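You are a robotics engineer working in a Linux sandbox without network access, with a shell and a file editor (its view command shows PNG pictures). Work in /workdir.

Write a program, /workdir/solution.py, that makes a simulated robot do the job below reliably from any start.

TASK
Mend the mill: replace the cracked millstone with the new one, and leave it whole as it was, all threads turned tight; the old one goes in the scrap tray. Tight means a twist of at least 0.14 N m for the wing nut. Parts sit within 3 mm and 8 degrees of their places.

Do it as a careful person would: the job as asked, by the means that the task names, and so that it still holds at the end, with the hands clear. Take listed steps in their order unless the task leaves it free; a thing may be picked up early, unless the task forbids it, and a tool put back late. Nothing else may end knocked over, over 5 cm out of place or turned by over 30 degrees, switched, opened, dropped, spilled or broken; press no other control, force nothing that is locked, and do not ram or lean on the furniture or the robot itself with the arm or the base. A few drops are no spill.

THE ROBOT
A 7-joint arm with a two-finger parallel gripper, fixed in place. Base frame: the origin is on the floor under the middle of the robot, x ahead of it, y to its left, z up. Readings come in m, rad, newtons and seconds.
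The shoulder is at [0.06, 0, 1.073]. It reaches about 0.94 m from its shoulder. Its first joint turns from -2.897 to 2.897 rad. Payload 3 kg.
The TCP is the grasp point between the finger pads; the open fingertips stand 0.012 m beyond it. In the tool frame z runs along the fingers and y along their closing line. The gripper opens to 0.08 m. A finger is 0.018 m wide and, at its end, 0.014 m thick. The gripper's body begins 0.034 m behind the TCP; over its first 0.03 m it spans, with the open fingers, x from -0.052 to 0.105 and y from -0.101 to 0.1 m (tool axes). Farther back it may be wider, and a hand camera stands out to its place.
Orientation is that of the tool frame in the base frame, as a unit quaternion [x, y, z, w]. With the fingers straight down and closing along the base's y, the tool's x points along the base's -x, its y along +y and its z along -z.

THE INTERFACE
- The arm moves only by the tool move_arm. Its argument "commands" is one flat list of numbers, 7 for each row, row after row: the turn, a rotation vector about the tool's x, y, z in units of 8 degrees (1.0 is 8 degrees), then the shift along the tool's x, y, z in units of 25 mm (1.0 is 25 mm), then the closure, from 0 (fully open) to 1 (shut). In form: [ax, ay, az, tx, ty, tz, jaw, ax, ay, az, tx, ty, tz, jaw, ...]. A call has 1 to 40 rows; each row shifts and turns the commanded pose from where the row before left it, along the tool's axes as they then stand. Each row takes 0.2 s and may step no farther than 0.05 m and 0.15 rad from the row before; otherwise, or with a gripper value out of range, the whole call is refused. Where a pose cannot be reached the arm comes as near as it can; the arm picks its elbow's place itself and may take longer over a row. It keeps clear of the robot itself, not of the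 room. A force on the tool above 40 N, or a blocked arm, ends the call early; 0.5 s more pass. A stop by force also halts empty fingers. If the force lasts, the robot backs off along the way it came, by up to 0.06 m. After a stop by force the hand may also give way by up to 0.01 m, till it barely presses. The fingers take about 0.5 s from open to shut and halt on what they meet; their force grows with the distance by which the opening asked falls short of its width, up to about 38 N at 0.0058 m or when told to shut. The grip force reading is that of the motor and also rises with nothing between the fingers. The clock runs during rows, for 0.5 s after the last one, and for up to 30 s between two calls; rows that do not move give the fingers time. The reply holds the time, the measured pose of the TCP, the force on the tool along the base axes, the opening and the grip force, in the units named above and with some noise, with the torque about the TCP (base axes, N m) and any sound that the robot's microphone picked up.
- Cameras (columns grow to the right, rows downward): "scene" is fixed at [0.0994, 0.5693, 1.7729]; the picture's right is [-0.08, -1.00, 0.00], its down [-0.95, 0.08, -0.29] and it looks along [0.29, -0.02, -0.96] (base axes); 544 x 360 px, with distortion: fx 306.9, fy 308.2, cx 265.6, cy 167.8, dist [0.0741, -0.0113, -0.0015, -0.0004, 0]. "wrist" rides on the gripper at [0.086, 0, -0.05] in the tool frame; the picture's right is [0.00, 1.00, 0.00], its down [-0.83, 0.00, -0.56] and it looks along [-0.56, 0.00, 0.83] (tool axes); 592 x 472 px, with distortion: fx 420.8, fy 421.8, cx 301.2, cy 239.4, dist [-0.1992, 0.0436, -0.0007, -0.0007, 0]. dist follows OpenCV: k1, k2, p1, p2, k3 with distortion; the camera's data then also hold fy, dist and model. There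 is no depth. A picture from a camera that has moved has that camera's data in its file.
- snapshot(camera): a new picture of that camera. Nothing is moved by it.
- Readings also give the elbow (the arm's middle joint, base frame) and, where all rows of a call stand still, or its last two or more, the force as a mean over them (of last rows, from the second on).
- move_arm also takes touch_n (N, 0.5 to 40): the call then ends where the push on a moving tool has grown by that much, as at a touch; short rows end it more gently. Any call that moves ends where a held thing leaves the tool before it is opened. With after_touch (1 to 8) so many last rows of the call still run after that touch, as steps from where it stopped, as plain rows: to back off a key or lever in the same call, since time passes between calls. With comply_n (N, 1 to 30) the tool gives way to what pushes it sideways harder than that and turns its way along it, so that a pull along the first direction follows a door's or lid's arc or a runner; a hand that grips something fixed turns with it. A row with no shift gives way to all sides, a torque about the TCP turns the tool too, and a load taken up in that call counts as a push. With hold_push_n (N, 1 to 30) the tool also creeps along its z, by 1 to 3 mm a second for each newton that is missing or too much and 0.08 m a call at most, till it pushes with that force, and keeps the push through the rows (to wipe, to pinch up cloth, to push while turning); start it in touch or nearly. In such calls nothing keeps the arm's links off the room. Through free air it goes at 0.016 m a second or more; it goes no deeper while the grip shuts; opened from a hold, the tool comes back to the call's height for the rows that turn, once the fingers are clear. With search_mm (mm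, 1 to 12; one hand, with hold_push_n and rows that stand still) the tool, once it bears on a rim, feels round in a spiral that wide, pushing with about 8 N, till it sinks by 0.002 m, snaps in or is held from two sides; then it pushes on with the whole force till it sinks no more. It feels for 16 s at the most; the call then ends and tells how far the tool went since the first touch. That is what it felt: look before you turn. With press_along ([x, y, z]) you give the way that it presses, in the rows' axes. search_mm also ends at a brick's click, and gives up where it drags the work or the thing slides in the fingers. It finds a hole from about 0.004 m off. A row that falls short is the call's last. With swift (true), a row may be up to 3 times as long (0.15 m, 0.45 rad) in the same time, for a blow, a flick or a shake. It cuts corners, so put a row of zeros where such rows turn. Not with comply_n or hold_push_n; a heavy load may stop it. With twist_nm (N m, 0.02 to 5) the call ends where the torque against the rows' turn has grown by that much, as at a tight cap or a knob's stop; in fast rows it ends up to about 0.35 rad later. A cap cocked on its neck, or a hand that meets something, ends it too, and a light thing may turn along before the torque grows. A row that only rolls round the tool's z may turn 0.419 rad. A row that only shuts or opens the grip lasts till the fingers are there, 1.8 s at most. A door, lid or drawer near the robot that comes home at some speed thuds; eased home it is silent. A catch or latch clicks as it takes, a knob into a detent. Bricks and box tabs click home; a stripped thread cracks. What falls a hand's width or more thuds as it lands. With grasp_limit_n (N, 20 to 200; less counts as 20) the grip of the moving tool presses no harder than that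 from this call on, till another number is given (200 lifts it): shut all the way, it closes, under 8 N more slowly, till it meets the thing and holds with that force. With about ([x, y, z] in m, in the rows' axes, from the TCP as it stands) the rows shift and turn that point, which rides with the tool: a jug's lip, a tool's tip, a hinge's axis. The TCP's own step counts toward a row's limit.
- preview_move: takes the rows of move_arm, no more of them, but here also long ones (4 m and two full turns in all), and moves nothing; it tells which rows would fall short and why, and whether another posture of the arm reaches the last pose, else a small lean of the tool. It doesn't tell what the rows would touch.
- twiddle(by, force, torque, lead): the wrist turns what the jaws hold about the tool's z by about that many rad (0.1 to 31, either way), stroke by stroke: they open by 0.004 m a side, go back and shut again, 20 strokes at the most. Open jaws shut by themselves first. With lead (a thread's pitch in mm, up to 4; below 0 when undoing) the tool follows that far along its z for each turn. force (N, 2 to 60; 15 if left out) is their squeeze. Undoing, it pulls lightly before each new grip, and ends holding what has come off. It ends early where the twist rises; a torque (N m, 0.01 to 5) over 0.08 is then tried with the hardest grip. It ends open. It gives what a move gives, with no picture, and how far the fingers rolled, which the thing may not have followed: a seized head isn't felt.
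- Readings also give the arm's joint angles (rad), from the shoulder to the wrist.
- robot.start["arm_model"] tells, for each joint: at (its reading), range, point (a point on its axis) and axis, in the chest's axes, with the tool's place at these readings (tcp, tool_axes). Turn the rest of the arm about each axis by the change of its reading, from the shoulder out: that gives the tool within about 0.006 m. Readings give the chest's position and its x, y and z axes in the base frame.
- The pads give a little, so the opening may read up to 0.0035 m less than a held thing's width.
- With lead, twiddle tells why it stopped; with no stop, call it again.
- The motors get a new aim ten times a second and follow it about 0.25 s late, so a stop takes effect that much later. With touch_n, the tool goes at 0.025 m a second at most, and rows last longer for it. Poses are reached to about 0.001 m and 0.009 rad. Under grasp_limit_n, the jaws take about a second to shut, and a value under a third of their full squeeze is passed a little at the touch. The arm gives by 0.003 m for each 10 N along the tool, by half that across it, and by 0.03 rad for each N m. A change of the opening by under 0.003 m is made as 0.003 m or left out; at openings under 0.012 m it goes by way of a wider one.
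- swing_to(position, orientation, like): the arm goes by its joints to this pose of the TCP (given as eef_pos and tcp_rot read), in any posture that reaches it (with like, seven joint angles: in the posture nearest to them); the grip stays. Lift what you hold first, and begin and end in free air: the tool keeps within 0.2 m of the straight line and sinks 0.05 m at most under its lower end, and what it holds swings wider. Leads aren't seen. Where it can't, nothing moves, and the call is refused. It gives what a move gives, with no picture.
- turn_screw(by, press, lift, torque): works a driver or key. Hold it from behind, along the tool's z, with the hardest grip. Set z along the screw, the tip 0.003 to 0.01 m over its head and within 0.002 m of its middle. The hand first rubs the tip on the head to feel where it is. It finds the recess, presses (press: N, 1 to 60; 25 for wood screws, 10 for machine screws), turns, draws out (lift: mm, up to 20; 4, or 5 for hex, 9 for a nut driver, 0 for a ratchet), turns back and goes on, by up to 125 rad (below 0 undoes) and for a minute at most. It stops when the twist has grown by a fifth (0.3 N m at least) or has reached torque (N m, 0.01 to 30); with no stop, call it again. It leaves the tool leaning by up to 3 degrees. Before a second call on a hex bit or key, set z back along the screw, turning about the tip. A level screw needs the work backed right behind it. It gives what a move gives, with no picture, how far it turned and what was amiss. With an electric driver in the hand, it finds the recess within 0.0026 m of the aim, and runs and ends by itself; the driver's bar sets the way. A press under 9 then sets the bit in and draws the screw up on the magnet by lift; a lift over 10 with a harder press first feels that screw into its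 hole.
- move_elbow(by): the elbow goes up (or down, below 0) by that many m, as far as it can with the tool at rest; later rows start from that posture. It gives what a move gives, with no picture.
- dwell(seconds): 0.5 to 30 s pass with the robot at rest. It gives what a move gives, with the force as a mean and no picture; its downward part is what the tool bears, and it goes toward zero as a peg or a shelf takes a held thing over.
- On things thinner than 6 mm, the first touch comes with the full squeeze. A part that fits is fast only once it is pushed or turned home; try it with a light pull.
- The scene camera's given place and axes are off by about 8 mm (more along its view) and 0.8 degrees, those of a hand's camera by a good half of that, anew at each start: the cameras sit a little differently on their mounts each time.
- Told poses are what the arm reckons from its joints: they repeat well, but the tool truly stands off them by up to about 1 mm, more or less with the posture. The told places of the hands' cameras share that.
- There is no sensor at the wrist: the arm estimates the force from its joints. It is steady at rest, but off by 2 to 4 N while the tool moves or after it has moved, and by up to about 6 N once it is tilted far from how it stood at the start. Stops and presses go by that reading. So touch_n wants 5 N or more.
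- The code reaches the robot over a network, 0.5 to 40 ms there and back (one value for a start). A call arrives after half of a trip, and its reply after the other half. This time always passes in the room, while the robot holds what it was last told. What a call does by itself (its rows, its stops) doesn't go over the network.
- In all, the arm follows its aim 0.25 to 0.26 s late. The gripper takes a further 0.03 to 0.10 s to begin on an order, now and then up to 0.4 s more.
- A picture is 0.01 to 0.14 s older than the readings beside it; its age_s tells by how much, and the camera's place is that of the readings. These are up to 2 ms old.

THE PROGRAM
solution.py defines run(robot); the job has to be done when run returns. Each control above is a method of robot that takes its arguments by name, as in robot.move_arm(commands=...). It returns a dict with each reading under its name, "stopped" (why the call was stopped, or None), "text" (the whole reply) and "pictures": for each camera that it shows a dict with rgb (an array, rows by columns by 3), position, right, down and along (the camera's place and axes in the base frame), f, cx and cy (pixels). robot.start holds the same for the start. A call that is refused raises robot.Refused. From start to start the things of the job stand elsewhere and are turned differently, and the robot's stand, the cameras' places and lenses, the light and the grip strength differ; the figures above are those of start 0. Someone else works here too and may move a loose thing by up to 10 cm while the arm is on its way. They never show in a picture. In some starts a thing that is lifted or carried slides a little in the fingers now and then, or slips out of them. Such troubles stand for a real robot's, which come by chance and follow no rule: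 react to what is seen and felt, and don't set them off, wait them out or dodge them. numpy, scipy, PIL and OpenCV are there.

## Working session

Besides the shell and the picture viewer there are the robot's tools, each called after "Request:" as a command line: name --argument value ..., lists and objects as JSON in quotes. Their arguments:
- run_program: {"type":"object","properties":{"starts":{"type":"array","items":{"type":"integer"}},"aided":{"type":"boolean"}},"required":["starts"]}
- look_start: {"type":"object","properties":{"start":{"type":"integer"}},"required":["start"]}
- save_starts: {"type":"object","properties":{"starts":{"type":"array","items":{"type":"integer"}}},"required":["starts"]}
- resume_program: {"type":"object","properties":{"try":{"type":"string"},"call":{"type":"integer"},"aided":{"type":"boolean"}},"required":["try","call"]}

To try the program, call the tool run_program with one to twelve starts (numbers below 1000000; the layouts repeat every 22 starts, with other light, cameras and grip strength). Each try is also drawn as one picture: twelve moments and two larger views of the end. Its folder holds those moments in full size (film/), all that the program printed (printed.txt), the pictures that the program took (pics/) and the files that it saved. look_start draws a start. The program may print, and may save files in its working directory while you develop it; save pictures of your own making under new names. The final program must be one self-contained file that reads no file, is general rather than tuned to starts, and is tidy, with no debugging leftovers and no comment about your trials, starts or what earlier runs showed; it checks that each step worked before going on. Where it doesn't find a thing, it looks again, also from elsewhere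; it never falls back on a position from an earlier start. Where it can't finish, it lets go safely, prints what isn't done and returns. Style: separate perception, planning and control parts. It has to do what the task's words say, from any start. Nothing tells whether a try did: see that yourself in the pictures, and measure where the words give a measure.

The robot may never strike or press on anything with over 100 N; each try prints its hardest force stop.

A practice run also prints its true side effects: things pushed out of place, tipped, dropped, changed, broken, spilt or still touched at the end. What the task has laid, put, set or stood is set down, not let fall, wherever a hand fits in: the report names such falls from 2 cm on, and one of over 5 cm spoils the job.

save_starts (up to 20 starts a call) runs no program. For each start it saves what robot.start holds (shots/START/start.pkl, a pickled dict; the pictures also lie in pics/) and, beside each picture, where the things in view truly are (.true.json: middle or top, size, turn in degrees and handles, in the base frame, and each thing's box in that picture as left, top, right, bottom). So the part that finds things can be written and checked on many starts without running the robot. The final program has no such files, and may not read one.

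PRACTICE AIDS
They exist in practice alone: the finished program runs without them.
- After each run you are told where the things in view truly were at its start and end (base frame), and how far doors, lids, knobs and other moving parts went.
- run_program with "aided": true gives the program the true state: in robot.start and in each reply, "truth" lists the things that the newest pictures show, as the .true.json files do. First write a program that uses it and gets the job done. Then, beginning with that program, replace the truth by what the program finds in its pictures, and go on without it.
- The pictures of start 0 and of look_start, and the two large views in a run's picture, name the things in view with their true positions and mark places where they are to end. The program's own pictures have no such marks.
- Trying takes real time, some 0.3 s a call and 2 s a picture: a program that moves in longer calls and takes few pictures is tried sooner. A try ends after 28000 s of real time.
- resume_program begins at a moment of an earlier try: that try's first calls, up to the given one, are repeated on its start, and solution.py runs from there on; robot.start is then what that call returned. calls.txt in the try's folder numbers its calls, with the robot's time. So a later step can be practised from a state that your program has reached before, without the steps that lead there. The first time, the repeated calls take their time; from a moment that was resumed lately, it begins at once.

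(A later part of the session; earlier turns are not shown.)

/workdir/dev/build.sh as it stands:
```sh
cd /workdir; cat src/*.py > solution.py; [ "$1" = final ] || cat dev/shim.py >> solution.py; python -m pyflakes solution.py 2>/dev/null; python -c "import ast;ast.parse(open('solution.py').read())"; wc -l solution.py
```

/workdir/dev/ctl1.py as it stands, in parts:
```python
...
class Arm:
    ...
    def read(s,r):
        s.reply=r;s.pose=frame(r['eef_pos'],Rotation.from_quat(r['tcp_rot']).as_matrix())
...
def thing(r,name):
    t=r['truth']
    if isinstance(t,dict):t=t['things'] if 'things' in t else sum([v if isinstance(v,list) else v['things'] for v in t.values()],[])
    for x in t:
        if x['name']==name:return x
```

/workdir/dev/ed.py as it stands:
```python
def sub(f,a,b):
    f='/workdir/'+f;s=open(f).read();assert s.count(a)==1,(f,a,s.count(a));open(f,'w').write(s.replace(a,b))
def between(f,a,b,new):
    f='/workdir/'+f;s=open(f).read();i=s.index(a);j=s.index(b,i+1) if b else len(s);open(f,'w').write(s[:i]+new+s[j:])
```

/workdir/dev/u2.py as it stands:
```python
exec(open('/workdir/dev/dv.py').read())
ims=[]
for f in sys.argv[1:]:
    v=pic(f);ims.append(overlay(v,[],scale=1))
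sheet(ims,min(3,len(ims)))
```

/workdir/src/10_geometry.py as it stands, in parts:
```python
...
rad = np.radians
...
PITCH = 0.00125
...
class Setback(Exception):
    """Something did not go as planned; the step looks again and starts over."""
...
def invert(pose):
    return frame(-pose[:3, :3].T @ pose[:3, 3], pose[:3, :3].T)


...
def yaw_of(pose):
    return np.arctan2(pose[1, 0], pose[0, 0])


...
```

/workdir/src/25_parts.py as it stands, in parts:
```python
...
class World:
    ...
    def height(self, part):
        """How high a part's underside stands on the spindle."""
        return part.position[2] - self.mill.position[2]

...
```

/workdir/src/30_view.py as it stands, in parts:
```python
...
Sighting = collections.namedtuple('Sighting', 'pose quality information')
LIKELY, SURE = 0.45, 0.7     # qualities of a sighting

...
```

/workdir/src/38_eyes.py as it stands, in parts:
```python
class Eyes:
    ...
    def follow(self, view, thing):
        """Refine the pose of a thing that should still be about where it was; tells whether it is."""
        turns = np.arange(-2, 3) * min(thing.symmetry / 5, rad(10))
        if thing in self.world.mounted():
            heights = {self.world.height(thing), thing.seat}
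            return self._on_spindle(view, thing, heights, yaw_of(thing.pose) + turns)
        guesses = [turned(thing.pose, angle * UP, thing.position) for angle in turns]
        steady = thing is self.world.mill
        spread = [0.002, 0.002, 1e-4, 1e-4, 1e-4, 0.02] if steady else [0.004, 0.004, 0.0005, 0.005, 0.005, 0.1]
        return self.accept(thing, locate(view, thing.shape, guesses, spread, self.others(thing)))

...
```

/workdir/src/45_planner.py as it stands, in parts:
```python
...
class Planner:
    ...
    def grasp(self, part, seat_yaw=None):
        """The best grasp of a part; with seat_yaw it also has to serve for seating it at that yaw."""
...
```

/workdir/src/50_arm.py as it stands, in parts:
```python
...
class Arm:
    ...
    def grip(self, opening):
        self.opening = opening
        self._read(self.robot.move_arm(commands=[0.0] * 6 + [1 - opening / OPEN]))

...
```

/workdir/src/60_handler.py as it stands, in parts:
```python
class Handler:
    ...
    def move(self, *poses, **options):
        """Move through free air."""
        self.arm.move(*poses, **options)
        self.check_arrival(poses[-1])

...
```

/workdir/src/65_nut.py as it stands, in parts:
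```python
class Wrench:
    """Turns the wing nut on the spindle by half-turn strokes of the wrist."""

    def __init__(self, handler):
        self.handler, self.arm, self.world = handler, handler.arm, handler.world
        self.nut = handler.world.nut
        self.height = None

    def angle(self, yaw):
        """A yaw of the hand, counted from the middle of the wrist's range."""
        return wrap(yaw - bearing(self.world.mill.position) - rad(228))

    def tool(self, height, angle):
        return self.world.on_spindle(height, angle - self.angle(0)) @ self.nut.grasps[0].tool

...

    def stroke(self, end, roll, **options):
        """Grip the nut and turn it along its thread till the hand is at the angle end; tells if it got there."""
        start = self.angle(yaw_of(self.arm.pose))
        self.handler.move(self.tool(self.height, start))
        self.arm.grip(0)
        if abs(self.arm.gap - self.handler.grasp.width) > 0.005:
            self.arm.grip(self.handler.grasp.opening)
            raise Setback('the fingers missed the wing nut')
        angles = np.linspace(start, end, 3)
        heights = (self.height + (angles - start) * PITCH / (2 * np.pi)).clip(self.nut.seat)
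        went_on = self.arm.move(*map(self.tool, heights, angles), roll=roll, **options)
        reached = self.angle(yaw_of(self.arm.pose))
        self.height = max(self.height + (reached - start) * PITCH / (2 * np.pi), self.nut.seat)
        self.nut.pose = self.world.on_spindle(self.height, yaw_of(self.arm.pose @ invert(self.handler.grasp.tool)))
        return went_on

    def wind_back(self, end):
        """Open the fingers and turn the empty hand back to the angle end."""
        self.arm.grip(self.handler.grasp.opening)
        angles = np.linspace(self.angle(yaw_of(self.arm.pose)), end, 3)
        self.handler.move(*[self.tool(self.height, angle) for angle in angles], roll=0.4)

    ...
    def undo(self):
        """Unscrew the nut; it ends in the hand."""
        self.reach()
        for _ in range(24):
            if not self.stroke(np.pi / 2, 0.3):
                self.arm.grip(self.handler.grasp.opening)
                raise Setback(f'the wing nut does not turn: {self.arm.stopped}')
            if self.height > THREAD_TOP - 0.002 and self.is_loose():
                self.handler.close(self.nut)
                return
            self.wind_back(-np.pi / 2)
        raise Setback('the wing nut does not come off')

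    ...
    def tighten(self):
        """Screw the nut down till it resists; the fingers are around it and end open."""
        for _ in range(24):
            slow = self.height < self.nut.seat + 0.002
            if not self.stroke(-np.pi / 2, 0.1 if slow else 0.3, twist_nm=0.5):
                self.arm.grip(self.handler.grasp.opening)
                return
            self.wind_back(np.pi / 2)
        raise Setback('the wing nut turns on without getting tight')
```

```bash
cd /workdir && cut -c1-215 runs/026_start0/log.txt | head -200
```

```text
===== screw the wing nut tight
c1 t406.3 move_4 p[317.0 425.9 989.9] g52.1 F[-1, 0, 0] Mz-0.04 q3 0.43 q7 0.70  
c2 t408.1 swing p[316.5 424.0 1004.6] g52.1 F[0, 0, 0] Mz0.26 [0.62, -0.09, 0.43, 2.35, -0.11, 0.85, -0.06]  
c3 t409.8 swing p[316.0 424.1 1021.6] g52.1 F[0, 1, 1] Mz-0.11 [0.91, -0.12, 0.18, 2.36, -0.28, 0.87, -0.81]  
c4 t411.5 swing p[316.4 426.1 1040.4] g52.1 F[-1, 0, -1] Mz0.15 [1.04, -0.15, 0.08, 2.36, -0.43, 0.88, -1.57]  
c5 pic 000
      SEE wing nut q0.80 [276.8 509.0 748.9] yaw[108.7] tilt[90.8] ERR [-0.7 -1.2 -0.2] yaw [0.7] truetilt 90  
c6 t414.8 swing p[288.3 513.2 989.2] g52.1 F[-1, 0, 1] Mz0.22 [1.26, 0.16, 0.0, 2.11, -0.54, 0.97, -1.2]  
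c7 t416.5 move_6 p[287.9 512.6 859.7] g52.1 F[-1, 1, 1] Mz0.05 q3 -0.01 q7 -1.02  
c8 pic 001
      SEE wing nut q0.69 [276.8 510.4 748.5] yaw[106.4] tilt[90.9] ERR [-0.5 -0.2 -0.7] yaw [-1.6] truetilt 90  
c9 t422.9 move_6 p[288.3 513.4 989.6] g52.1 F[0, 0, 0] Mz0.28 q3 0.05 q7 -1.20  
c10 t424.9 swing p[294.0 505.5 990.1] g52.1 F[0, 1, 0] Mz0.04 [1.17, 0.18, 0.01, 2.04, -0.18, 1.05, -0.24]  
c11 t426.9 swing p[292.8 515.3 989.8] g52.1 F[1, 1, -1] Mz-0.03 [1.13, 0.22, -0.03, 1.97, 0.19, 1.12, 0.72]  
c12 t428.8 move_7 p[291.8 514.7 835.2] g52.1 F[0, 0, 0] Mz0.21 q3 0.01 q7 0.65  
c13 t430.1 move_1 p[291.7 514.7 835.2] g56.1 F[0, 0, 0] Mz0.22 q3 0.01 q7 0.65  
c14 t434.8 move_21{'touch_n': 10} p[291.6 514.5 756.4] g56.1 F[-3, -1, 3] Mz0.49 q3 0.04 q7 0.61  
c15 t435.5 move_1{'touch_n': 10} p[291.5 514.7 756.4] g55.4 F[-4, -4, 7] Mz0.38 q3 0.03 q7 0.62  
c16 t436.4 move_1 p[293.6 516.2 755.8] g38.6 F[-2, 1, 4] Mz0.26 q3 0.03 q7 0.63  
c17 t439.5 move_11 p[292.3 516.4 987.6] g38.6 F[0, 0, -1] Mz-0.12 q3 0.03 q7 0.73  
c18 t440.9 swing p[286.1 429.2 990.6] g38.6 F[0, 0, 0] Mz0.07 [1.02, 0.03, 0.04, 2.22, 0.08, 1.11, 0.28]  
c19 t442.8 move_7 p[286.7 430.8 835.8] g38.6 F[0, 0, -1] Mz0.10 q3 0.06 q7 0.26  
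c20 pic 002
      SEE wing nut q0.84 [275.2 419.4 826.9] yaw[134.8] tilt[89.8] ERR [-0.1 -0.0 -2.0] yaw [-0.2] truetilt 90 slip [-0.7 -0.7 2.0] [0.5 -0.3 -2.4] 
c21 t444.1 move_1 p[286.4 429.7 836.9] g38.6 F[0, 0, -1] Mz0.01 q3 0.06 q7 0.26  
c22 t448.8 move_21{'touch_n': 10} p[285.7 429.3 756.5] g38.6 F[2, 1, 0] Mz0.14 q3 0.04 q7 0.25  
c23 t449.7 move_1 p[285.7 429.3 756.2] g55.4 F[2, 1, 1] Mz0.14 q3 0.04 q7 0.25  
c24 t451.0 move_4 p[285.6 429.0 836.0] g55.4 F[-1, 1, -1] Mz0.01 q3 0.05 q7 0.27  
c25 t453.0 move_7 p[285.5 429.7 989.1] g55.4 F[0, 0, -1] Mz-0.21 q3 0.07 q7 0.29  
c26 t454.9 swing p[283.9 419.1 1013.1] g55.4 F[0, 1, 0] Mz0.15 [1.02, -0.11, 0.11, 2.34, -0.18, 0.99, -0.64]  
c27 t456.9 swing p[274.2 417.4 1040.1] g55.4 F[0, 0, -1] Mz0.15 [1.15, -0.23, 0.04, 2.45, -0.43, 0.88, -1.56]  
c28 pic 003
      SEE wing nut q0.82 [274.0 417.9 749.0] yaw[134.1] tilt[91.1] ERR [-0.2 -0.6 -0.2] yaw [-0.9] truetilt 90  
c29 t460.7 swing p[285.8 412.2 1018.1] g55.4 F[0, 0, 2] Mz0.21 [1.06, -0.12, 0.06, 2.34, -0.18, 1.01, -0.87]  
c30 t462.4 swing p[286.7 414.5 1000.9] g55.4 F[0, 0, 0] Mz0.10 [1.0, -0.02, 0.06, 2.24, 0.04, 1.14, -0.18]  
c31 t464.0 swing p[282.9 426.4 989.4] g55.4 F[0, 0, 0] Mz-0.04 [0.95, 0.1, 0.04, 2.13, 0.26, 1.27, 0.53]  
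c32 t465.7 move_6 p[282.2 426.2 859.2] g55.4 F[0, 0, -1] Mz0.15 q3 0.01 q7 0.43  
c33 pic 004
      SEE wing nut q0.81 [273.9 417.7 748.3] yaw[135.5] tilt[90.0] ERR [-0.6 -0.6 -0.7] yaw [0.5] truetilt 90  
c34 t472.7 move_6 p[281.3 425.5 990.5] g55.4 F[0, 0, -2] Mz-0.06 q3 0.02 q7 0.52  
c35 t474.6 swing p[282.7 426.8 990.1] g55.4 F[1, 1, 0] Mz0.09 [0.93, 0.12, 0.08, 2.1, 0.22, 1.31, -0.34]  
c36 t476.5 swing p[282.9 427.3 989.9] g55.4 F[0, -1, 0] Mz-0.03 [0.89, 0.13, 0.13, 2.08, 0.18, 1.33, -1.2]  
c37 t478.4 swing p[283.9 428.6 990.1] g55.4 F[1, 1, -1] Mz0.09 [0.96, 0.14, 0.08, 2.06, 0.14, 1.35, -2.06]  
c38 t480.2 swing p[285.4 429.4 990.0] g55.4 F[1, 0, -1] Mz-0.07 [0.99, 0.16, 0.05, 2.04, 0.1, 1.38, -2.93]  
c39 t482.1 move_7 p[285.9 429.7 834.7] g55.4 F[0, 2, 0] Mz0.20 q3 0.05 q7 -2.96  
c40 t482.9 move_1 p[285.6 429.4 834.5] g55.4 F[0, 2, 0] Mz0.17 q3 0.05 q7 -2.96  
c41 t487.4 move_20{'touch_n': 10} p[286.2 429.4 755.4] g55.4 F[1, 2, 0] Mz-0.01 q3 0.04 q7 -2.97  
c42 t488.1 move_1{'touch_n': 10} p[285.0 429.8 754.7] g55.8 F[1, 1, 0] Mz0.07 q3 0.05 q7 -2.97  
c43 t489.5 move_1 p[284.9 429.8 754.7] g38.9 F[1, 2, -1] Mz0.04 q3 0.05 q7 -2.98  
c44 t492.7 move_11 p[284.8 429.9 990.4] g38.9 F[0, 0, -1] Mz-0.03 q3 0.11 q7 -2.93  
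c45 t494.3 swing p[281.0 417.6 989.6] g38.9 F[0, 0, -1] Mz0.06 [1.04, 0.1, 0.15, 2.13, -0.29, 1.33, -2.24]  
c46 t495.9 swing p[272.0 431.1 990.3] g38.9 F[0, 1, 0] Mz0.22 [1.13, 0.06, 0.2, 2.24, -0.67, 1.24, -1.56]  
c47 t497.6 swing p[240.7 462.6 990.0] g38.9 F[-2, 0, 0] Mz0.19 [1.2, 0.04, 0.26, 2.34, -1.06, 1.14, -0.86]  
c48 t499.5 move_7 p[241.4 463.4 839.0] g38.9 F[-1, 1, 2] Mz0.06 q3 0.24 q7 -0.53  
c49 pic 005
      SEE wing nut q0.92 [243.8 462.8 820.7] yaw[63.5] tilt[12.1] ERR [-0.7 -0.3 -1.4] yaw [0.5] truetilt 12 slip [-0.9 0.3 0.1] [-0.7 0.8 -1.1] 
c50 t500.9 move_1 p[241.4 463.6 840.2] g38.9 F[-1, 1, 2] Mz0.02 q3 0.24 q7 -0.53  
c51 t505.6 move_21{'touch_n': 10} p[240.7 463.8 758.6] g38.6 F[-1, 0, 5] Mz0.28 q3 0.21 q7 -0.38  
c52 t506.5 move_1 p[240.5 463.9 757.3] g55.8 F[-1, 1, 2] Mz0.25 q3 0.21 q7 -0.38  
c53 t507.8 move_4 p[240.5 463.0 836.8] g55.8 F[-2, 0, 0] Mz0.17 q3 0.25 q7 -0.52  
c54 pic 006
      SEE wing nut q0.81 [243.0 463.0 739.9] yaw[62.5] tilt[0.2] ERR [-0.0 -0.0 0.1] yaw [0.5] truetilt 0  
c55 t510.0 move_7 p[241.2 463.4 990.4] g55.8 F[-1, 1, 1] Mz0.11 q3 0.31 q7 -0.85  
c56 t511.5 swing p[233.0 444.8 990.2] g55.8 F[0, 0, 1] Mz0.07 [1.07, -0.03, 0.26, 2.33, -0.5, 1.03, -0.41]  
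c57 t512.9 swing p[243.4 463.2 989.9] g55.8 F[0, 2, -1] Mz0.18 [0.99, -0.04, 0.2, 2.34, 0.01, 0.84, 0.1]  
c58 t514.8 move_7 p[242.5 462.7 835.2] g55.8 F[0, 1, 0] Mz0.19 q3 0.19 q7 0.20  
c59 t515.5 move_1 p[242.6 462.5 835.1] g51.8 F[0, 1, 0] Mz0.13 q3 0.19 q7 0.20  
c60 pic 007
      SEE wing nut q0.94 [242.7 462.6 739.7] yaw[62.9] tilt[0.2] ERR [-0.3 -0.4 -0.1] yaw [0.9] truetilt 0  
c61 t516.5 move_1 p[242.5 462.2 835.0] g51.8 F[0, 1, 0] Mz-0.01 q3 0.19 q7 0.19  
c62 t521.2 move_21{'touch_n': 10} p[243.1 462.6 755.1] g51.8 F[1, 1, 0] Mz0.24 q3 0.11 q7 0.26  
c63 pic 008
      SEE wing nut q0.83 [242.5 462.7 739.1] yaw[62.7] tilt[0.2] ERR [-0.5 -0.3 -0.7] yaw [0.7] truetilt 0  
c64 t522.2 move_1{'touch_n': 10} p[243.2 462.9 753.9] g51.8 F[0, 1, 0] Mz0.12 q3 0.11 q7 0.26  
c65 t523.6 move_1 p[243.2 463.0 754.0] g17.2 F[0, 1, 0] Mz0.11 q3 0.11 q7 0.26  
c66 t526.3 move_11 p[242.8 463.5 990.4] g17.2 F[0, 2, -1] Mz0.10 q3 0.25 q7 0.09  
c67 t528.1 swing p[293.5 508.5 997.7] g17.2 F[-1, 0, 0] Mz0.06 [1.04, 0.11, 0.1, 2.13, -0.0, 0.89, -0.73]  
c68 t530.0 swing p[347.2 544.9 996.7] g17.2 F[0, 0, 0] Mz0.11 [1.03, 0.27, 0.05, 1.91, -0.01, 0.96, -1.57]  
c69 t531.9 swing p[403.7 571.7 989.1] g17.2 F[0, 2, 0] Mz0.10 [1.04, 0.43, -0.02, 1.68, 0.02, 1.02, -2.42]  
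c70 t533.0 move_3 p[404.4 572.0 930.8] g17.2 F[0, 0, 0] Mz0.32 q3 -0.00 q7 -2.41  
c71 pic 009
      SEE wing nut q0.78 [403.4 571.3 915.6] yaw[-162.7] tilt[0.4] ERR [-0.5 -0.7 -1.2] yaw [0.3] truetilt 1 slip [-1.2 0.4 0.2] [0.2 -0.3 -0.0] 
      SEE mill q0.87 [404.5 572.1 739.2] yaw[-32.6] tilt[0.0] ERR [-0.5 -0.9 -0.8] yaw [0.4] truetilt 0  
c72 t535.5 move_6{'touch_n': 10} p[404.3 572.4 909.6] g17.2 F[-1, 0, 0] Mz0.22 q3 -0.00 q7 -2.40  
c73 t536.2 move_1{'touch_n': 10} p[404.3 571.9 909.5] g17.2 F[-1, 0, 0] Mz0.16 q3 0.00 q7 -2.40  
c74 t537.3 move_3{'touch_n': 10} p[404.9 572.7 898.0] g17.2 F[0, 2, 1] Mz0.26 q3 0.01 q7 -2.40  
c75 pic 010
      SEE wing nut q0.87 [404.5 572.3 882.6] yaw[-161.5] tilt[0.5] ERR [-0.4 -0.8 -1.2] yaw [0.5] truetilt 0 slip [-0.4 0.4 0.4] [0.2 -0.0 -1.8] 
c76 t538.7 move_1 p[404.9 571.5 897.8] g52.1 F[-1, 0, 0] Mz0.24 q3 0.01 q7 -2.41  
c77 t539.4 move_1 p[404.7 572.7 897.9] g52.1 F[0, 0, 0] Mz0.17 q3 0.00 q7 -2.40  
c78 t540.5 move_1 p[404.3 572.4 897.7] g17.2 F[0, 0, 0] Mz0.30 q3 0.00 q7 -2.40  
c79 t543.8 move_13{'twist_nm': 0.5} p[405.2 572.4 897.2] g17.2 F[4, 5, 2] Mz0.20 q3 -0.58 q7 0.48  
c80 t545.1 move_1 p[405.2 572.3 897.1] g52.1 F[0, 1, 0] Mz0.23 q3 -0.58 q7 0.49  
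c81 t547.4 move_9 p[403.7 571.8 895.7] g52.1 F[0, 1, 0] Mz0.16 q3 -0.01 q7 -2.44  
c82 t548.1 move_1 p[404.8 572.0 895.8] g52.1 F[0, 1, 0] Mz0.11 q3 -0.02 q7 -2.43  
c83 t549.0 move_1 p[404.5 572.4 896.1] g17.2 F[0, 1, 0] Mz0.21 q3 -0.02 q7 -2.43  
c84 t552.2 move_13{'twist_nm': 0.5} p[405.2 572.5 895.5] g17.2 F[3, 2, -1] Mz0.24 q3 -0.57 q7 0.48  
c85 t553.1 move_1 p[404.2 572.7 895.6] g52.1 F[0, 1, -1] Mz0.18 q3 -0.57 q7 0.47  
c86 t555.4 move_9 p[404.4 571.5 896.4] g52.1 F[0, 1, -1] Mz0.14 q3 -0.02 q7 -2.42  
c87 t556.1 move_1 p[404.7 572.6 895.5] g52.1 F[0, 1, 0] Mz0.08 q3 -0.02 q7 -2.41  
c88 t557.2 move_1 p[404.7 572.5 895.5] g17.2 F[0, 1, -1] Mz0.12 q3 -0.02 q7 -2.41  
c89 t560.3 move_13{'twist_nm': 0.5} p[405.0 572.5 895.0] g17.2 F[1, 4, 0] Mz0.04 q3 -0.56 q7 0.48  
c90 t561.7 move_1 p[405.0 572.5 895.0] g52.1 F[-1, 0, 0] Mz0.04 q3 -0.56 q7 0.48  
c91 t564.0 move_9 p[404.1 571.5 895.9] g52.1 F[0, 1, 0] Mz0.12 q3 0.01 q7 -2.42  
c92 t564.7 move_1 p[404.3 572.2 894.5] g52.1 F[0, 0, 0] Mz0.19 q3 0.01 q7 -2.41  
c93 t565.8 move_1 p[404.3 572.3 894.5] g17.2 F[0, 0, 0] Mz0.18 q3 0.01 q7 -2.41  
c94 t568.9 move_13{'twist_nm': 0.5} p[405.3 572.5 893.8] g17.2 F[4, 2, 0] Mz0.09 q3 -0.57 q7 0.48  
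c95 t570.3 move_1 p[405.3 572.5 893.8] g52.1 F[0, 0, 0] Mz0.26 q3 -0.56 q7 0.48  
c96 t572.6 move_9 p[404.6 571.9 895.2] g52.1 F[0, 0, 0] Mz0.25 q3 -0.02 q7 -2.42  
c97 t573.3 move_1 p[403.3 572.0 894.9] g52.1 F[-1, 0, 0] Mz0.22 q3 -0.02 q7 -2.42  
c98 t574.4 move_1 p[403.0 571.8 894.8] g17.2 F[-3, -1, 1] Mz0.24 q3 -0.02 q7 -2.42  
c99 t577.5 move_13{'twist_nm': 0.5} p[406.6 572.8 894.3] g17.2 F[2, 3, 1] Mz0.18 q3 -0.56 q7 0.47  
c100 t578.5 move_1 p[404.7 571.9 893.3] g52.1 F[0, 1, 1] Mz0.12 q3 -0.56 q7 0.47  
c101 t580.9 move_9 p[404.9 572.8 894.0] g52.1 F[-1, 1, -1] Mz0.04 q3 -0.01 q7 -2.40  
c102 t581.6 move_1 p[404.6 571.3 894.0] g52.1 F[0, 1, 0] Mz0.11 q3 -0.01 q7 -2.41  
c103 t582.5 move_1 p[404.5 571.6 894.0] g17.2 F[0, 2, 0] Mz0.02 q3 -0.00 q7 -2.41  
c104 t585.6 move_13{'twist_nm': 0.5} p[405.5 572.2 893.4] g17.2 F[2, 1, 0] Mz0.25 q3 -0.55 q7 0.49  
c105 t586.5 move_1 p[404.3 572.5 893.4] g52.1 F[-2, 1, -1] Mz0.14 q3 -0.55 q7 0.48  
c106 t588.9 move_9 p[404.4 572.4 893.5] g52.1 F[0, 0, 0] Mz0.10 q3 -0.01 q7 -2.41  
c107 t589.6 move_1 p[404.5 571.4 893.2] g52.1 F[-1, 0, 0] Mz-0.07 q3 -0.01 q7 -2.41  
c108 t590.7 move_1 p[404.4 571.7 893.3] g17.2 F[-1, 1, 0] Mz0.00 q3 -0.01 q7 -2.41  
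c109 t593.8 move_13{'twist_nm': 0.5} p[405.1 572.1 892.7] g17.2 F[2, 1, 0] Mz0.22 q3 -0.56 q7 0.48  
c110 t594.7 move_1 p[404.3 572.0 892.7] g52.1 F[-1, 0, 0] Mz-0.05 q3 -0.56 q7 0.48  
c111 t597.0 move_9 p[405.1 572.2 892.4] g52.1 F[1, 1, 0] Mz0.16 q3 -0.01 q7 -2.42  
c112 t597.8 move_1 p[403.8 571.7 892.5] g52.1 F[1, 1, -1] Mz0.05 q3 -0.00 q7 -2.42  
c113 t598.7 move_1 p[404.3 571.9 892.7] g17.2 F[1, 0, 0] Mz0.09 q3 -0.01 q7 -2.42  
c114 t601.8 move_13{'twist_nm': 0.5} p[405.3 572.0 892.1] g17.2 F[4, 0, -1] Mz0.06 q3 -0.57 q7 0.48  
c115 t602.7 move_1 p[404.3 572.1 892.0] g52.1 F[1, 0, -1] Mz-0.02 q3 -0.57 q7 0.48  
c116 t605.0 move_9 p[404.7 572.5 891.7] g52.1 F[0, 0, 0] Mz-0.01 q3 -0.00 q7 -2.43  
c117 t605.7 move_1 p[404.5 572.4 892.6] g52.1 F[0, 0, 0] Mz0.13 q3 -0.01 q7 -2.42  
c118 t606.7 move_1 p[404.7 572.0 892.5] g17.2 F[0, -2, 0] Mz0.17 q3 -0.01 q7 -2.42  
c119 t613.8 move_33{'twist_nm': 0.5} p[404.7 572.3 892.0] g17.2 F[3, 1, 0] Mz-0.04 q3 -0.55 q7 0.49  
c120 t614.7 move_1 p[404.0 571.9 892.3] g52.1 F[-1, 0, 0] Mz0.06 q3 -0.55 q7 0.49  
c121 t617.0 move_9 p[404.7 572.2 891.0] g52.1 F[0, 1, 0] Mz0.22 q3 -0.00 q7 -2.42  
c122 t617.7 move_1 p[404.7 572.7 891.8] g52.1 F[0, 1, 0] Mz0.04 q3 0.00 q7 -2.42  
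c123 t618.8 move_1 p[404.6 572.1 891.9] g17.2 F[0, 0, 0] Mz0.17 q3 -0.00 q7 -2.42  
c124 t626.0 move_33{'twist_nm': 0.5} p[405.1 571.9 891.4] g17.2 F[3, 2, 0] Mz0.20 q3 -0.55 q7 0.48  
c125 t626.9 move_1 p[403.8 572.1 891.1] g52.1 F[0, 2, 0] Mz0.13 q3 -0.55 q7 0.49  
c126 t629.2 move_9 p[405.5 572.3 891.7] g52.1 F[0, 0, 0] Mz0.08 q3 0.00 q7 -2.42  
c127 t629.9 move_1 p[404.1 571.9 891.1] g52.1 F[0, 0, 0] Mz-0.04 q3 0.00 q7 -2.41  
c128 t630.8 move_1 p[404.1 571.8 891.1] g17.2 F[0, -1, 2] Mz-0.01 q3 0.00 q7 -2.41  
c129 t637.9 move_33{'twist_nm': 0.5} p[405.2 572.2 890.6] g17.2 F[4, 2, 1] Mz0.10 q3 -0.56 q7 0.48  
c130 t639.2 move_1 p[404.4 572.3 890.6] g52.1 F[0, 1, 0] Mz0.22 q3 -0.55 q7 0.47  
c131 t641.6 move_9 p[403.7 572.0 889.7] g52.1 F[0, 1, 0] Mz0.17 q3 -0.00 q7 -2.40  
c132 t642.3 move_1 p[405.8 571.8 891.0] g52.1 F[0, 1, 0] Mz0.07 q3 0.00 q7 -2.41  
c133 t643.7 move_1 p[405.1 571.9 890.8] g17.2 F[0, 0, 0] Mz0.16 q3 0.00 q7 -2.41  
c134 t650.8 move_33{'twist_nm': 0.5} p[405.2 571.9 890.3] g16.5 F[2, -1, 0] Mz0.10 q3 -0.55 q7 0.48  
c135 t651.7 move_1 p[404.5 572.9 890.4] g51.5 F[0, 1, 0] Mz0.05 q3 -0.55 q7 0.49  
c136 t654.0 move_9 p[404.7 572.4 890.1] g51.5 F[0, 1, 0] Mz0.07 q3 -0.00 q7 -2.42  
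c137 t654.8 move_1 p[404.7 571.9 890.0] g51.5 F[0, 1, 1] Mz0.05 q3 -0.00 q7 -2.42  
c138 t655.7 move_1 p[404.6 571.8 889.9] g16.5 F[0, 1, 1] Mz0.03 q3 -0.00 q7 -2.42  
c139 t662.8 move_33{'twist_nm': 0.5} p[404.3 571.4 890.0] g23.1 F[1, -1, 0] Mz1.99 q3 -0.54 q7 0.44  
c140 t663.7 move_1 p[404.5 572.1 890.1] g52.1 F[0, 0, 0] Mz0.17 q3 -0.55 q7 0.49  
c141 t666.0 move_9 p[404.3 572.0 890.5] g52.1 F[-1, 0, 0] Mz0.14 q3 0.00 q7 -2.41  
c142 t666.8 move_1 p[404.2 572.3 890.3] g52.1 F[0, 1, 0] Mz0.10 q3 0.00 q7 -2.40  
c143 t668.2 move_1 p[404.6 572.1 890.1] g24.1 F[0, 1, 0] Mz1.34 q3 0.01 q7 -2.44  
c144 t669.1 move_1 p[404.6 572.2 890.1] g52.1 F[0, 1, 0] Mz-0.01 q3 0.00 q7 -2.41  
##### screw the wing nut tight: the fingers missed the wing nut
c145 t670.6 move_5 p[404.2 572.6 989.9] g52.1 F[0, 1, 0] Mz0.02 q3 0.03 q7 -2.40  
c146 t672.4 swing p[404.6 572.3 990.0] g52.1 F[-1, 0, 0] Mz0.08 [1.04, 0.44, -0.01, 1.67, 0.01, 1.03, -1.65]  
c147 t674.2 swing p[404.7 572.3 990.1] g52.1 F[0, 0, 1] Mz0.15 [1.0, 0.44, 0.03, 1.67, -0.01, 1.04, -0.86]  
c148 t675.9 swing p[404.7 572.7 989.9] g52.1 F[0, 1, 0] Mz0.11 [1.03, 0.44, 0.0, 1.67, -0.0, 1.03, -0.09]  
c149 t677.7 swing p[404.2 572.0 990.1] g52.1 F[0, 2, -1] Mz0.10 [1.02, 0.44, 0.0, 1.68, -0.0, 1.03, 0.68]  
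c150 t678.8 move_3 p[404.6 572.6 930.5] g52.1 F[0, 1, 0] Mz0.12 q3 0.01 q7 0.68  
c151 t679.5 move_1 p[404.5 572.3 929.8] g52.1 F[0, 1, 0] Mz0.12 q3 0.01 q7 0.68  
c152 pic 011
      SEE wing nut q0.46 [401.4 576.7 868.3] yaw[28.1] tilt[0.2] ERR [-2.6 5.7 -7.5] yaw [-39.9] truetilt 0  
c153 t680.6 move_2 p[401.5 576.3 930.2] g52.1 F[0, 0, -1] Mz0.00 q3 0.04 q7 0.56  
c154 t683.5 move_12{'touch_n': 10} p[401.8 576.7 883.3] g52.1 F[0, 0, 0] Mz0.04 q3 0.04 q7 0.56  
c155 pic 012
      SEE wing nut q0.40 [405.7 570.9 874.0] yaw[61.1] tilt[0.0] ERR [1.7 -0.1 -1.8] yaw [-6.9] truetilt 0  REJECTED
##### screw the wing nut tight: the wing nut is not where it was
c156 t685.4 move_5 p[401.7 577.1 989.7] g52.1 F[0, 0, -1] Mz0.13 q3 0.05 q7 0.56  
c157 t687.1 swing p[401.4 575.6 1004.1] g52.1 F[-1, 1, 1] Mz0.14 [1.02, 0.41, 0.05, 1.68, -0.16, 1.03, -0.17]  
c158 t688.8 swing p[401.5 575.4 1021.9] g52.1 F[0, 1, 0] Mz0.16 [1.05, 0.38, 0.04, 1.7, -0.28, 1.02, -0.9]  
c159 t690.5 swing p[401.1 576.9 1040.0] g52.1 F[-1, 1, 0] Mz0.08 [1.07, 0.35, 0.05, 1.71, -0.42, 1.03, -1.63]  
c160 pic 013
      SEE mill q0.46 [402.9 571.0 739.2] yaw[-52.6] tilt[0.0] ERR [-1.1 0.0 -0.8] yaw [-70.6] truetilt 0  
      SEE wing nut q0.92 [402.7 570.9 874.3] yaw[67.4] tilt[0.0] ERR [-1.3 -0.1 -1.5] yaw [-0.6] truetilt 0  
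c161 t692.7 swing p[401.4 572.5 1012.4] g52.1 F[-2, 1, 0] Mz0.03 [1.07, 0.39, 0.0, 1.7, -0.19, 1.03, -0.9]  
c162 t694.5 swing p[402.7 570.5 989.9] g52.1 F[0, 0, 0] Mz0.02 [1.01, 0.43, 0.02, 1.69, -0.01, 1.02, -0.14]  
c163 t695.6 move_3 p[402.7 571.2 930.0] g52.1 F[-1, 1, 0] Mz0.05 q3 0.02 q7 -0.14  
c164 t696.3 move_1 p[402.7 570.9 930.0] g52.1 F[-1, 1, 0] Mz0.04 q3 0.02 q7 -0.14  
c165 pic 014
      SEE wing nut q0.96 [403.3 570.8 875.2] yaw[68.0] tilt[0.1] ERR [-0.6 -0.2 -0.6] yaw [-0.0] truetilt 0  
c166 t697.3 move_1 p[403.7 570.9 930.1] g52.1 F[0, 1, 0] Mz0.03 q3 0.03 q7 -0.15  
c167 t699.8 move_10{'touch_n': 10} p[403.4 570.8 889.8] g52.1 F[-1, 1, 0] Mz0.25 q3 0.03 q7 -0.15  
c168 pic 015
      SEE wing nut q0.90 [403.5 570.5 875.1] yaw[68.2] tilt[0.1] ERR [-0.5 -0.5 -0.7] yaw [0.2] truetilt 0  
c169 t700.8 move_1{'touch_n': 10} p[403.1 570.5 890.1] g52.1 F[-1, 0, 0] Mz0.16 q3 0.03 q7 -0.15  
c170 t701.5 move_1 p[403.1 570.6 890.0] g52.1 F[-1, 0, 0] Mz0.45 q3 0.03 q7 -0.14  
c171 t702.7 move_1 p[403.4 570.5 890.0] g17.2 F[-1, 0, 0] Mz0.26 q3 0.03 q7 -0.14  
c172 t705.5 move_11{'twist_nm': 0.5} p[401.9 571.5 890.1] g21.1 F[-1, 0, -2] Mz1.95 q3 -0.10 q7 0.64  
c173 t706.4 move_1 p[403.0 571.2 890.7] g52.1 F[-1, 2, -2] Mz0.24 q3 -0.11 q7 0.68  
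c174 t708.8 move_9 p[402.6 570.8 889.9] g52.1 F[0, 1, 0] Mz0.07 q3 0.42 q7 -2.22  
c175 t709.5 move_1 p[403.4 571.2 890.4] g52.1 F[0, 1, 0] Mz0.16 q3 0.42 q7 -2.22  
c176 t710.4 move_1 p[401.9 571.7 890.2] g21.1 F[-2, 3, -1] Mz1.24 q3 0.43 q7 -2.25  
c177 t711.4 move_33{'twist_nm': 0.5} p[402.1 571.3 890.2] g19.5 F[-1, -1, 0] Mz1.25 q3 0.44 q7 -2.27 stopped in row 3: the torque grew by the amount asked; the commanded pose is now the measured one 
c178 t712.3 move_1 p[402.2 572.4 890.3] g52.5 F[0, 1, -1] Mz-0.06 q3 0.43 q7 -2.24  
c179 t713.2 move_2 p[401.8 571.7 929.9] g52.5 F[0, 0, 0] Mz-0.12 q3 0.46 q7 -2.25  
```

```bash
cd /workdir && cut -c1-215 runs/026_start0/log.txt | sed -n '200,300p' | grep -v swing; python dev/u2.py runs/026_start0/0{01,02,05,11,13,16}.pkl
```

```text
c179 t713.2 move_2 p[401.8 571.7 929.9] g52.5 F[0, 0, 0] Mz-0.12 q3 0.46 q7 -2.25  
c180 pic 016
      SEE wing nut q0.41 [401.8 574.0 874.3] yaw[-168.6] tilt[0.0] ERR [-0.2 3.0 -1.5] yaw [-50.6] truetilt 0  REJECTED
##### screw the wing nut tight: the wing nut is not where it was
c181 t714.8 move_4 p[402.3 571.3 989.4] g52.5 F[-2, 0, 0] Mz0.16 q3 0.49 q7 -2.28  
c183 pic 017
      SEE mill q0.43 [401.4 570.5 739.3] yaw[-32.3] tilt[0.0] ERR [-0.6 -0.5 -0.7] yaw [-44.3] truetilt 0  REJECTED
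      SEE mill q0.82 [401.2 570.5 738.8] yaw[12.4] tilt[0.1] ERR [-0.7 -0.5 -1.2] yaw [0.4] truetilt 0  
      SEE wing nut q0.90 [401.0 570.4 873.7] yaw[62.3] tilt[0.0] ERR [-1.0 -0.6 -2.1] yaw [0.3] truetilt 0  
c186 t722.3 move_3 p[401.5 570.3 930.4] g52.5 F[0, 0, 0] Mz0.13 q3 0.00 q7 -0.05  
c187 t723.0 move_1 p[401.3 570.3 930.0] g52.5 F[0, 0, 0] Mz0.21 q3 0.00 q7 -0.05  
c188 pic 018
      SEE wing nut q0.96 [401.3 570.5 874.6] yaw[62.4] tilt[0.1] ERR [-0.7 -0.5 -1.2] yaw [0.4] truetilt 0  
c189 t724.0 move_1 p[401.3 570.4 930.1] g52.5 F[0, 0, 0] Mz0.21 q3 0.00 q7 -0.05  
c190 t726.7 move_11{'touch_n': 10} p[401.6 570.4 888.8] g52.5 F[0, 0, 0] Mz0.13 q3 0.01 q7 -0.06  
c191 pic 019
      SEE wing nut q0.84 [401.4 570.3 875.6] yaw[62.3] tilt[0.1] ERR [-0.6 -0.7 -0.2] yaw [0.3] truetilt 0  
c192 t727.8 move_1{'touch_n': 10} p[400.7 570.4 891.3] g52.5 F[0, 0, -1] Mz0.27 q3 0.01 q7 -0.05  
c193 t728.5 move_1 p[401.5 570.3 890.0] g52.5 F[0, 0, 0] Mz0.12 q3 0.01 q7 -0.05  
c194 t730.0 move_1 p[401.6 570.2 890.1] g17.2 F[0, 0, 0] Mz0.10 q3 0.01 q7 -0.05  
c195 t732.9 move_9{'twist_nm': 0.5} p[401.8 570.7 890.4] g19.1 F[4, 0, 0] Mz1.69 q3 -0.11 q7 0.63  
c196 t733.8 move_1 p[400.8 571.0 890.6] g52.1 F[-1, 0, 1] Mz0.09 q3 -0.12 q7 0.68  
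c197 t736.1 move_9 p[401.3 570.2 890.6] g52.1 F[1, 0, 0] Mz0.18 q3 0.45 q7 -2.21  
c198 t736.8 move_1 p[401.2 571.5 890.6] g52.1 F[0, 0, 0] Mz0.13 q3 0.45 q7 -2.20  
c199 t738.2 move_1 p[401.7 570.5 890.5] g20.5 F[0, 0, 0] Mz1.41 q3 0.45 q7 -2.23  
c200 t739.3 move_33{'twist_nm': 0.5} p[401.4 570.4 890.5] g19.5 F[0, 1, 0] Mz0.98 q3 0.46 q7 -2.25 stopped in row 3: the torque grew by the amount asked; the commanded pose is now the measured one 
c201 t740.2 move_1 p[401.4 570.4 890.5] g52.5 F[-1, 0, -1] Mz0.08 q3 0.45 q7 -2.21  
c202 t741.1 move_2 p[401.6 570.6 930.0] g52.5 F[0, 1, 0] Mz0.11 q3 0.48 q7 -2.23  
c203 pic 020
      SEE wing nut q0.35 [399.7 572.8 881.3] yaw[-169.5] tilt[0.0] ERR [-2.4 1.8 5.5] yaw [-50.5] truetilt 0  REJECTED
##### screw the wing nut tight: the wing nut is not where it was
c204 t742.7 move_4 p[401.5 570.5 989.5] g52.5 F[-1, 0, 0] Mz0.05 q3 0.52 q7 -2.26  
c206 pic 021
      SEE mill q0.84 [400.8 570.6 738.8] yaw[11.5] tilt[0.1] ERR [-1.1 -0.5 -1.2] yaw [0.5] truetilt 0  
      SEE wing nut q0.93 [401.1 570.5 875.9] yaw[61.2] tilt[0.0] ERR [-0.9 -0.5 0.1] yaw [0.2] truetilt 0  
c209 t749.5 move_3 p[401.0 570.3 930.3] g52.5 F[-1, 0, 1] Mz0.17 q3 0.03 q7 -0.02  
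c210 t750.2 move_1 p[400.9 570.3 930.2] g52.5 F[-1, 0, 1] Mz0.17 q3 0.03 q7 -0.02  
c211 pic 022
      SEE wing nut q0.98 [401.0 570.7 875.1] yaw[61.4] tilt[0.0] ERR [-1.0 -0.3 -0.7] yaw [0.4] truetilt 0  
c212 t751.2 move_1 p[400.9 570.3 930.3] g52.5 F[-1, 0, 1] Mz0.24 q3 0.03 q7 -0.03  
c213 t753.9 move_11{'touch_n': 10} p[400.7 570.4 889.0] g52.5 F[0, 1, 1] Mz0.12 q3 0.03 q7 -0.02  
c214 pic 023
      SEE wing nut q0.87 [401.1 570.2 875.5] yaw[61.7] tilt[0.1] ERR [-0.9 -0.8 -0.3] yaw [0.7] truetilt 0  
c215 t755.0 move_1{'touch_n': 10} p[401.8 570.1 890.9] g52.5 F[0, 1, 0] Mz0.04 q3 0.03 q7 -0.03  
c216 t755.7 move_1 p[400.4 570.4 890.6] g52.5 F[0, 1, 0] Mz0.27 q3 0.03 q7 -0.03  
c217 t756.6 move_1 p[400.9 570.1 890.7] g17.2 F[2, 0, 0] Mz0.11 q3 0.03 q7 -0.03  
c218 t758.9 move_9{'twist_nm': 0.5} p[401.3 570.7 890.5] g18.8 F[5, 0, 0] Mz1.87 q3 -0.09 q7 0.64  
c219 t759.8 move_1 p[400.4 570.9 890.5] g51.8 F[0, 1, 1] Mz0.06 q3 -0.09 q7 0.69  
c220 t762.1 move_9 p[400.9 571.2 890.3] g51.8 F[0, 0, 0] Mz0.08 q3 0.45 q7 -2.21  
c221 t762.9 move_1 p[400.4 569.8 890.4] g51.8 F[0, 0, 0] Mz0.12 q3 0.45 q7 -2.20  
c222 t764.3 move_1 p[400.9 569.7 890.4] g19.8 F[2, -1, 0] Mz1.36 q3 0.46 q7 -2.24  
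c223 t765.3 move_33{'twist_nm': 0.5} p[401.1 570.0 890.3] g19.1 F[1, 0, 0] Mz1.22 q3 0.46 q7 -2.25 stopped in row 3: the torque grew by the amount asked; the commanded pose is now the measured one 
c224 t766.2 move_1 p[401.1 570.1 890.3] g52.1 F[0, 1, 0] Mz0.20 q3 0.46 q7 -2.21  
c225 t767.1 move_2 p[401.1 570.0 929.7] g52.1 F[0, 1, 0] Mz0.03 q3 0.48 q7 -2.23  
c226 pic 024
      SEE wing nut q0.33 [399.4 572.5 880.2] yaw[-170.1] tilt[0.1] ERR [-2.6 1.5 4.4] yaw [-51.1] truetilt 0  REJECTED
##### screw the wing nut tight: the wing nut is not where it was
c227 t768.7 move_4 p[400.5 569.3 989.8] g52.1 F[0, 0, -1] Mz0.13 q3 0.52 q7 -2.26  
c229 pic 025
      SEE mill q0.82 [400.8 570.4 738.8] yaw[11.4] tilt[0.1] ERR [-1.2 -0.7 -1.2] yaw [0.4] truetilt 0  
      SEE wing nut q0.95 [400.6 570.2 874.0] yaw[61.5] tilt[0.0] ERR [-1.4 -0.7 -1.8] yaw [0.5] truetilt 0  
c232 t775.5 move_3 p[400.8 570.7 929.7] g52.1 F[0, 1, 0] Mz0.16 q3 0.01 q7 -0.03  
c233 t776.2 move_1 p[400.7 570.7 930.1] g52.1 F[0, 1, 0] Mz0.15 q3 0.01 q7 -0.04  
c234 pic 026
      SEE wing nut q0.95 [401.0 570.6 874.8] yaw[61.4] tilt[0.0] ERR [-1.0 -0.4 -1.0] yaw [0.4] truetilt 0  
c235 t777.2 move_1 p[400.7 570.7 930.1] g52.1 F[0, 1, 0] Mz0.15 q3 0.01 q7 -0.04  
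c236 t779.9 move_11{'touch_n': 10} p[400.8 569.9 889.0] g52.1 F[-1, 1, 0] Mz-0.08 q3 0.02 q7 -0.04  
c237 pic 027
      SEE wing nut q0.84 [400.8 570.3 875.1] yaw[61.9] tilt[0.1] ERR [-1.3 -0.7 -0.7] yaw [0.9] truetilt 0  
c238 t781.0 move_1{'touch_n': 10} p[401.1 570.2 891.0] g52.1 F[-1, 1, 0] Mz0.11 q3 0.02 q7 -0.04  
c239 t781.7 move_1 p[400.7 570.5 889.6] g52.1 F[-1, 1, 0] Mz-0.13 q3 0.02 q7 -0.04  
c240 t782.6 move_1 p[401.0 570.4 889.7] g17.2 F[-1, 1, 0] Mz-0.13 q3 0.02 q7 -0.04  
c241 t784.9 move_9{'twist_nm': 0.5} p[400.9 570.2 889.8] g18.8 F[2, 0, 1] Mz2.08 q3 -0.10 q7 0.63  
c242 t785.8 move_1 p[399.7 570.2 890.0] g51.8 F[-2, 1, 1] Mz0.13 q3 -0.11 q7 0.68  
c243 t788.1 move_9 p[401.5 570.8 889.9] g51.8 F[0, 2, 0] Mz0.11 q3 0.46 q7 -2.20  
c244 t788.9 move_1 p[401.0 570.5 890.0] g51.8 F[0, 1, 0] Mz0.00 q3 0.46 q7 -2.20  
c245 t789.8 move_1 p[401.0 570.4 889.9] g19.8 F[0, 1, 1] Mz1.15 q3 0.47 q7 -2.24  
c246 t790.7 move_33{'twist_nm': 0.5} p[401.0 570.4 889.9] g18.8 F[0, 1, 1] Mz1.38 q3 0.47 q7 -2.26 stopped in row 2: the torque grew by the amount asked; the commanded pose is now the measured one 
c247 t791.6 move_1 p[401.0 570.4 890.0] g51.8 F[-1, 2, 1] Mz0.05 q3 0.47 q7 -2.23  
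c248 t792.5 move_2 p[400.7 570.4 929.8] g51.8 F[0, 0, 0] Mz0.10 q3 0.50 q7 -2.24  
c249 pic 028
      SEE wing nut q0.44 [400.3 573.7 873.0] yaw[-170.7] tilt[0.1] ERR [-0.7 2.7 -2.8] yaw [-51.7] truetilt 0  REJECTED
##### screw the wing nut tight: the wing nut is not where it was
===== draw the hand back
c250 t794.1 move_4 p[401.0 570.3 989.8] g51.8 F[0, 1, -2] Mz-0.15 q3 0.53 q7 -2.27  
##### Not done: screw the wing nut tight; draw the hand back
```

View /workdir/dev/a.png

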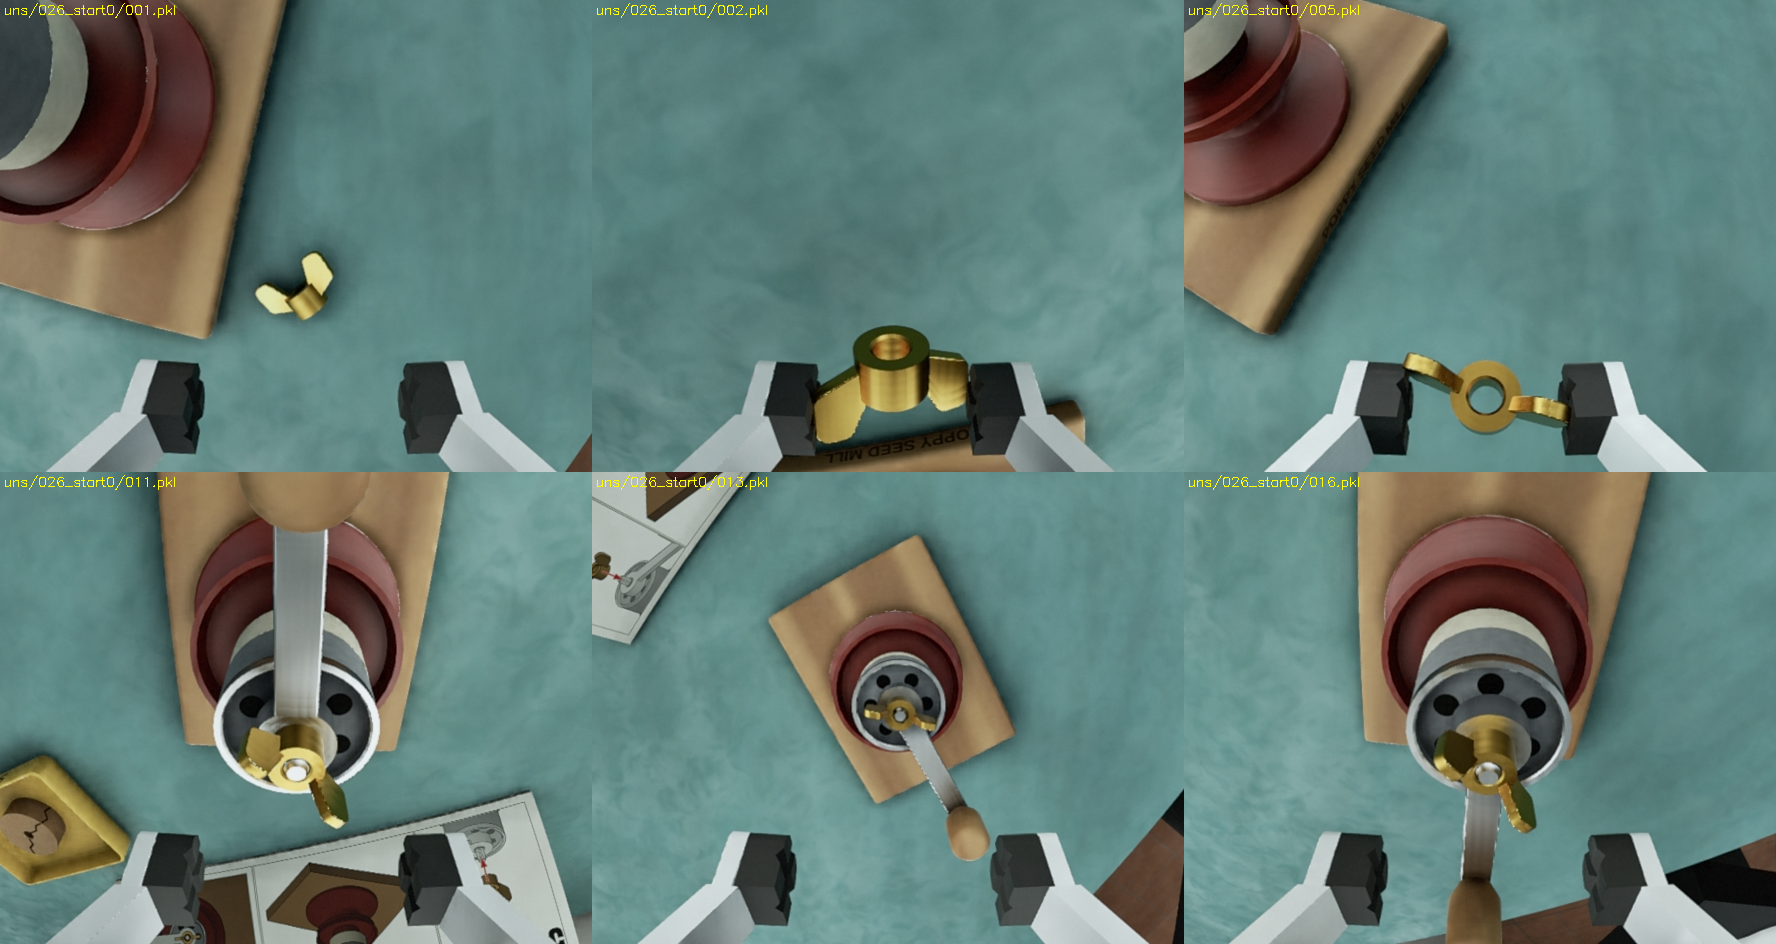

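```bash
cd /workdir && python - <<'EOF'
exec(open('/workdir/dev/ed.py').read())
W='src/65_nut.py'
between(W,"    def stroke(","    def wind_back(",'''    def stroke(self, end, step, limit):
        """Grip the nut and turn it along its thread, step by step, till the hand is at the angle end.

        It stops short, and tells so, where the nut resists with more than limit (N m).
        """
        start = self.angle(yaw_of(self.arm.pose))
        self.handler.move(self.tool(self.height, start))
        self.twists.append(self.arm.twist)
        self.arm.grip(0)
        if abs(self.arm.gap - self.handler.grasp.width) > 0.005:
            self.arm.grip(self.handler.grasp.opening)
            self.nut.seen = False
            raise Setback('the fingers missed the wing nut')
        angles = np.linspace(start, end, int(abs(end - start) / step) + 2)
        for before, angle in zip(angles, angles[1:]):
            self.height = max(self.height + (angle - before) * PITCH / (2 * np.pi), self.nut.seat)
            self.handler.move(self.tool(self.height, angle), roll=0.25)
            self.nut.pose = self.arm.pose @ invert(self.handler.grasp.tool)
            if np.sign(start - end) * (self.arm.twist - np.median(self.twists)) > limit:
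                self.arm.grip(self.handler.grasp.opening)
                return False
            self.twists.append(self.arm.twist)
        return True

''')
sub(W,"        self.height = None\n","        self.height, self.twists = None, []\n")
sub(W,'''    """Turns the wing nut on the spindle by half-turn strokes of the wrist."""
''','''    """Turns the wing nut on the spindle by half-turn strokes of the wrist."""

    TIGHT = 0.6     # N m; well over what the task asks and the reading's noise
    STUCK = 1.3     # N m; more would drag the mill round
''')
sub(W,"""            if not self.stroke(np.pi / 2, 0.3):
                self.arm.grip(self.handler.grasp.opening)
                raise Setback(f'the wing nut does not turn: {self.arm.stopped}')
""","""            if not self.stroke(np.pi / 2, rad(45), self.STUCK):
                raise Setback('the wing nut does not turn')
""")
between(W,"            slow = self.height","            self.wind_back(np.pi / 2)","""            if not self.stroke(-np.pi / 2, rad(11), self.TIGHT):
                return
""")
sub('src/30_view.py',"LIKELY, SURE = 0.45, 0.7","LIKELY, SURE = 0.52, 0.72")
sub('src/38_eyes.py',"""            heights = {self.world.height(thing), thing.seat}
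""","""            heights = {self.world.height(thing), thing.seat}
            turns = np.arange(0, np.pi, rad(10)) if thing is self.world.nut else turns
""")
EOF
bash dev/build.sh; cat runs/026_start0/calls.txt | sed -n '1,3p;330,340p'
```

```text
1633 solution.py
1 1.9 s swing_to
2 1.9 s snapshot
3 3.8 s swing_to
330 521.2 s snapshot
331 522.2 s move_arm
332 523.6 s move_arm
333 526.3 s move_arm
334 528.1 s swing_to
335 530.0 s swing_to
336 531.9 s swing_to
337 533.0 s move_arm
338 533.0 s snapshot
339 535.5 s move_arm
340 536.2 s move_arm
```

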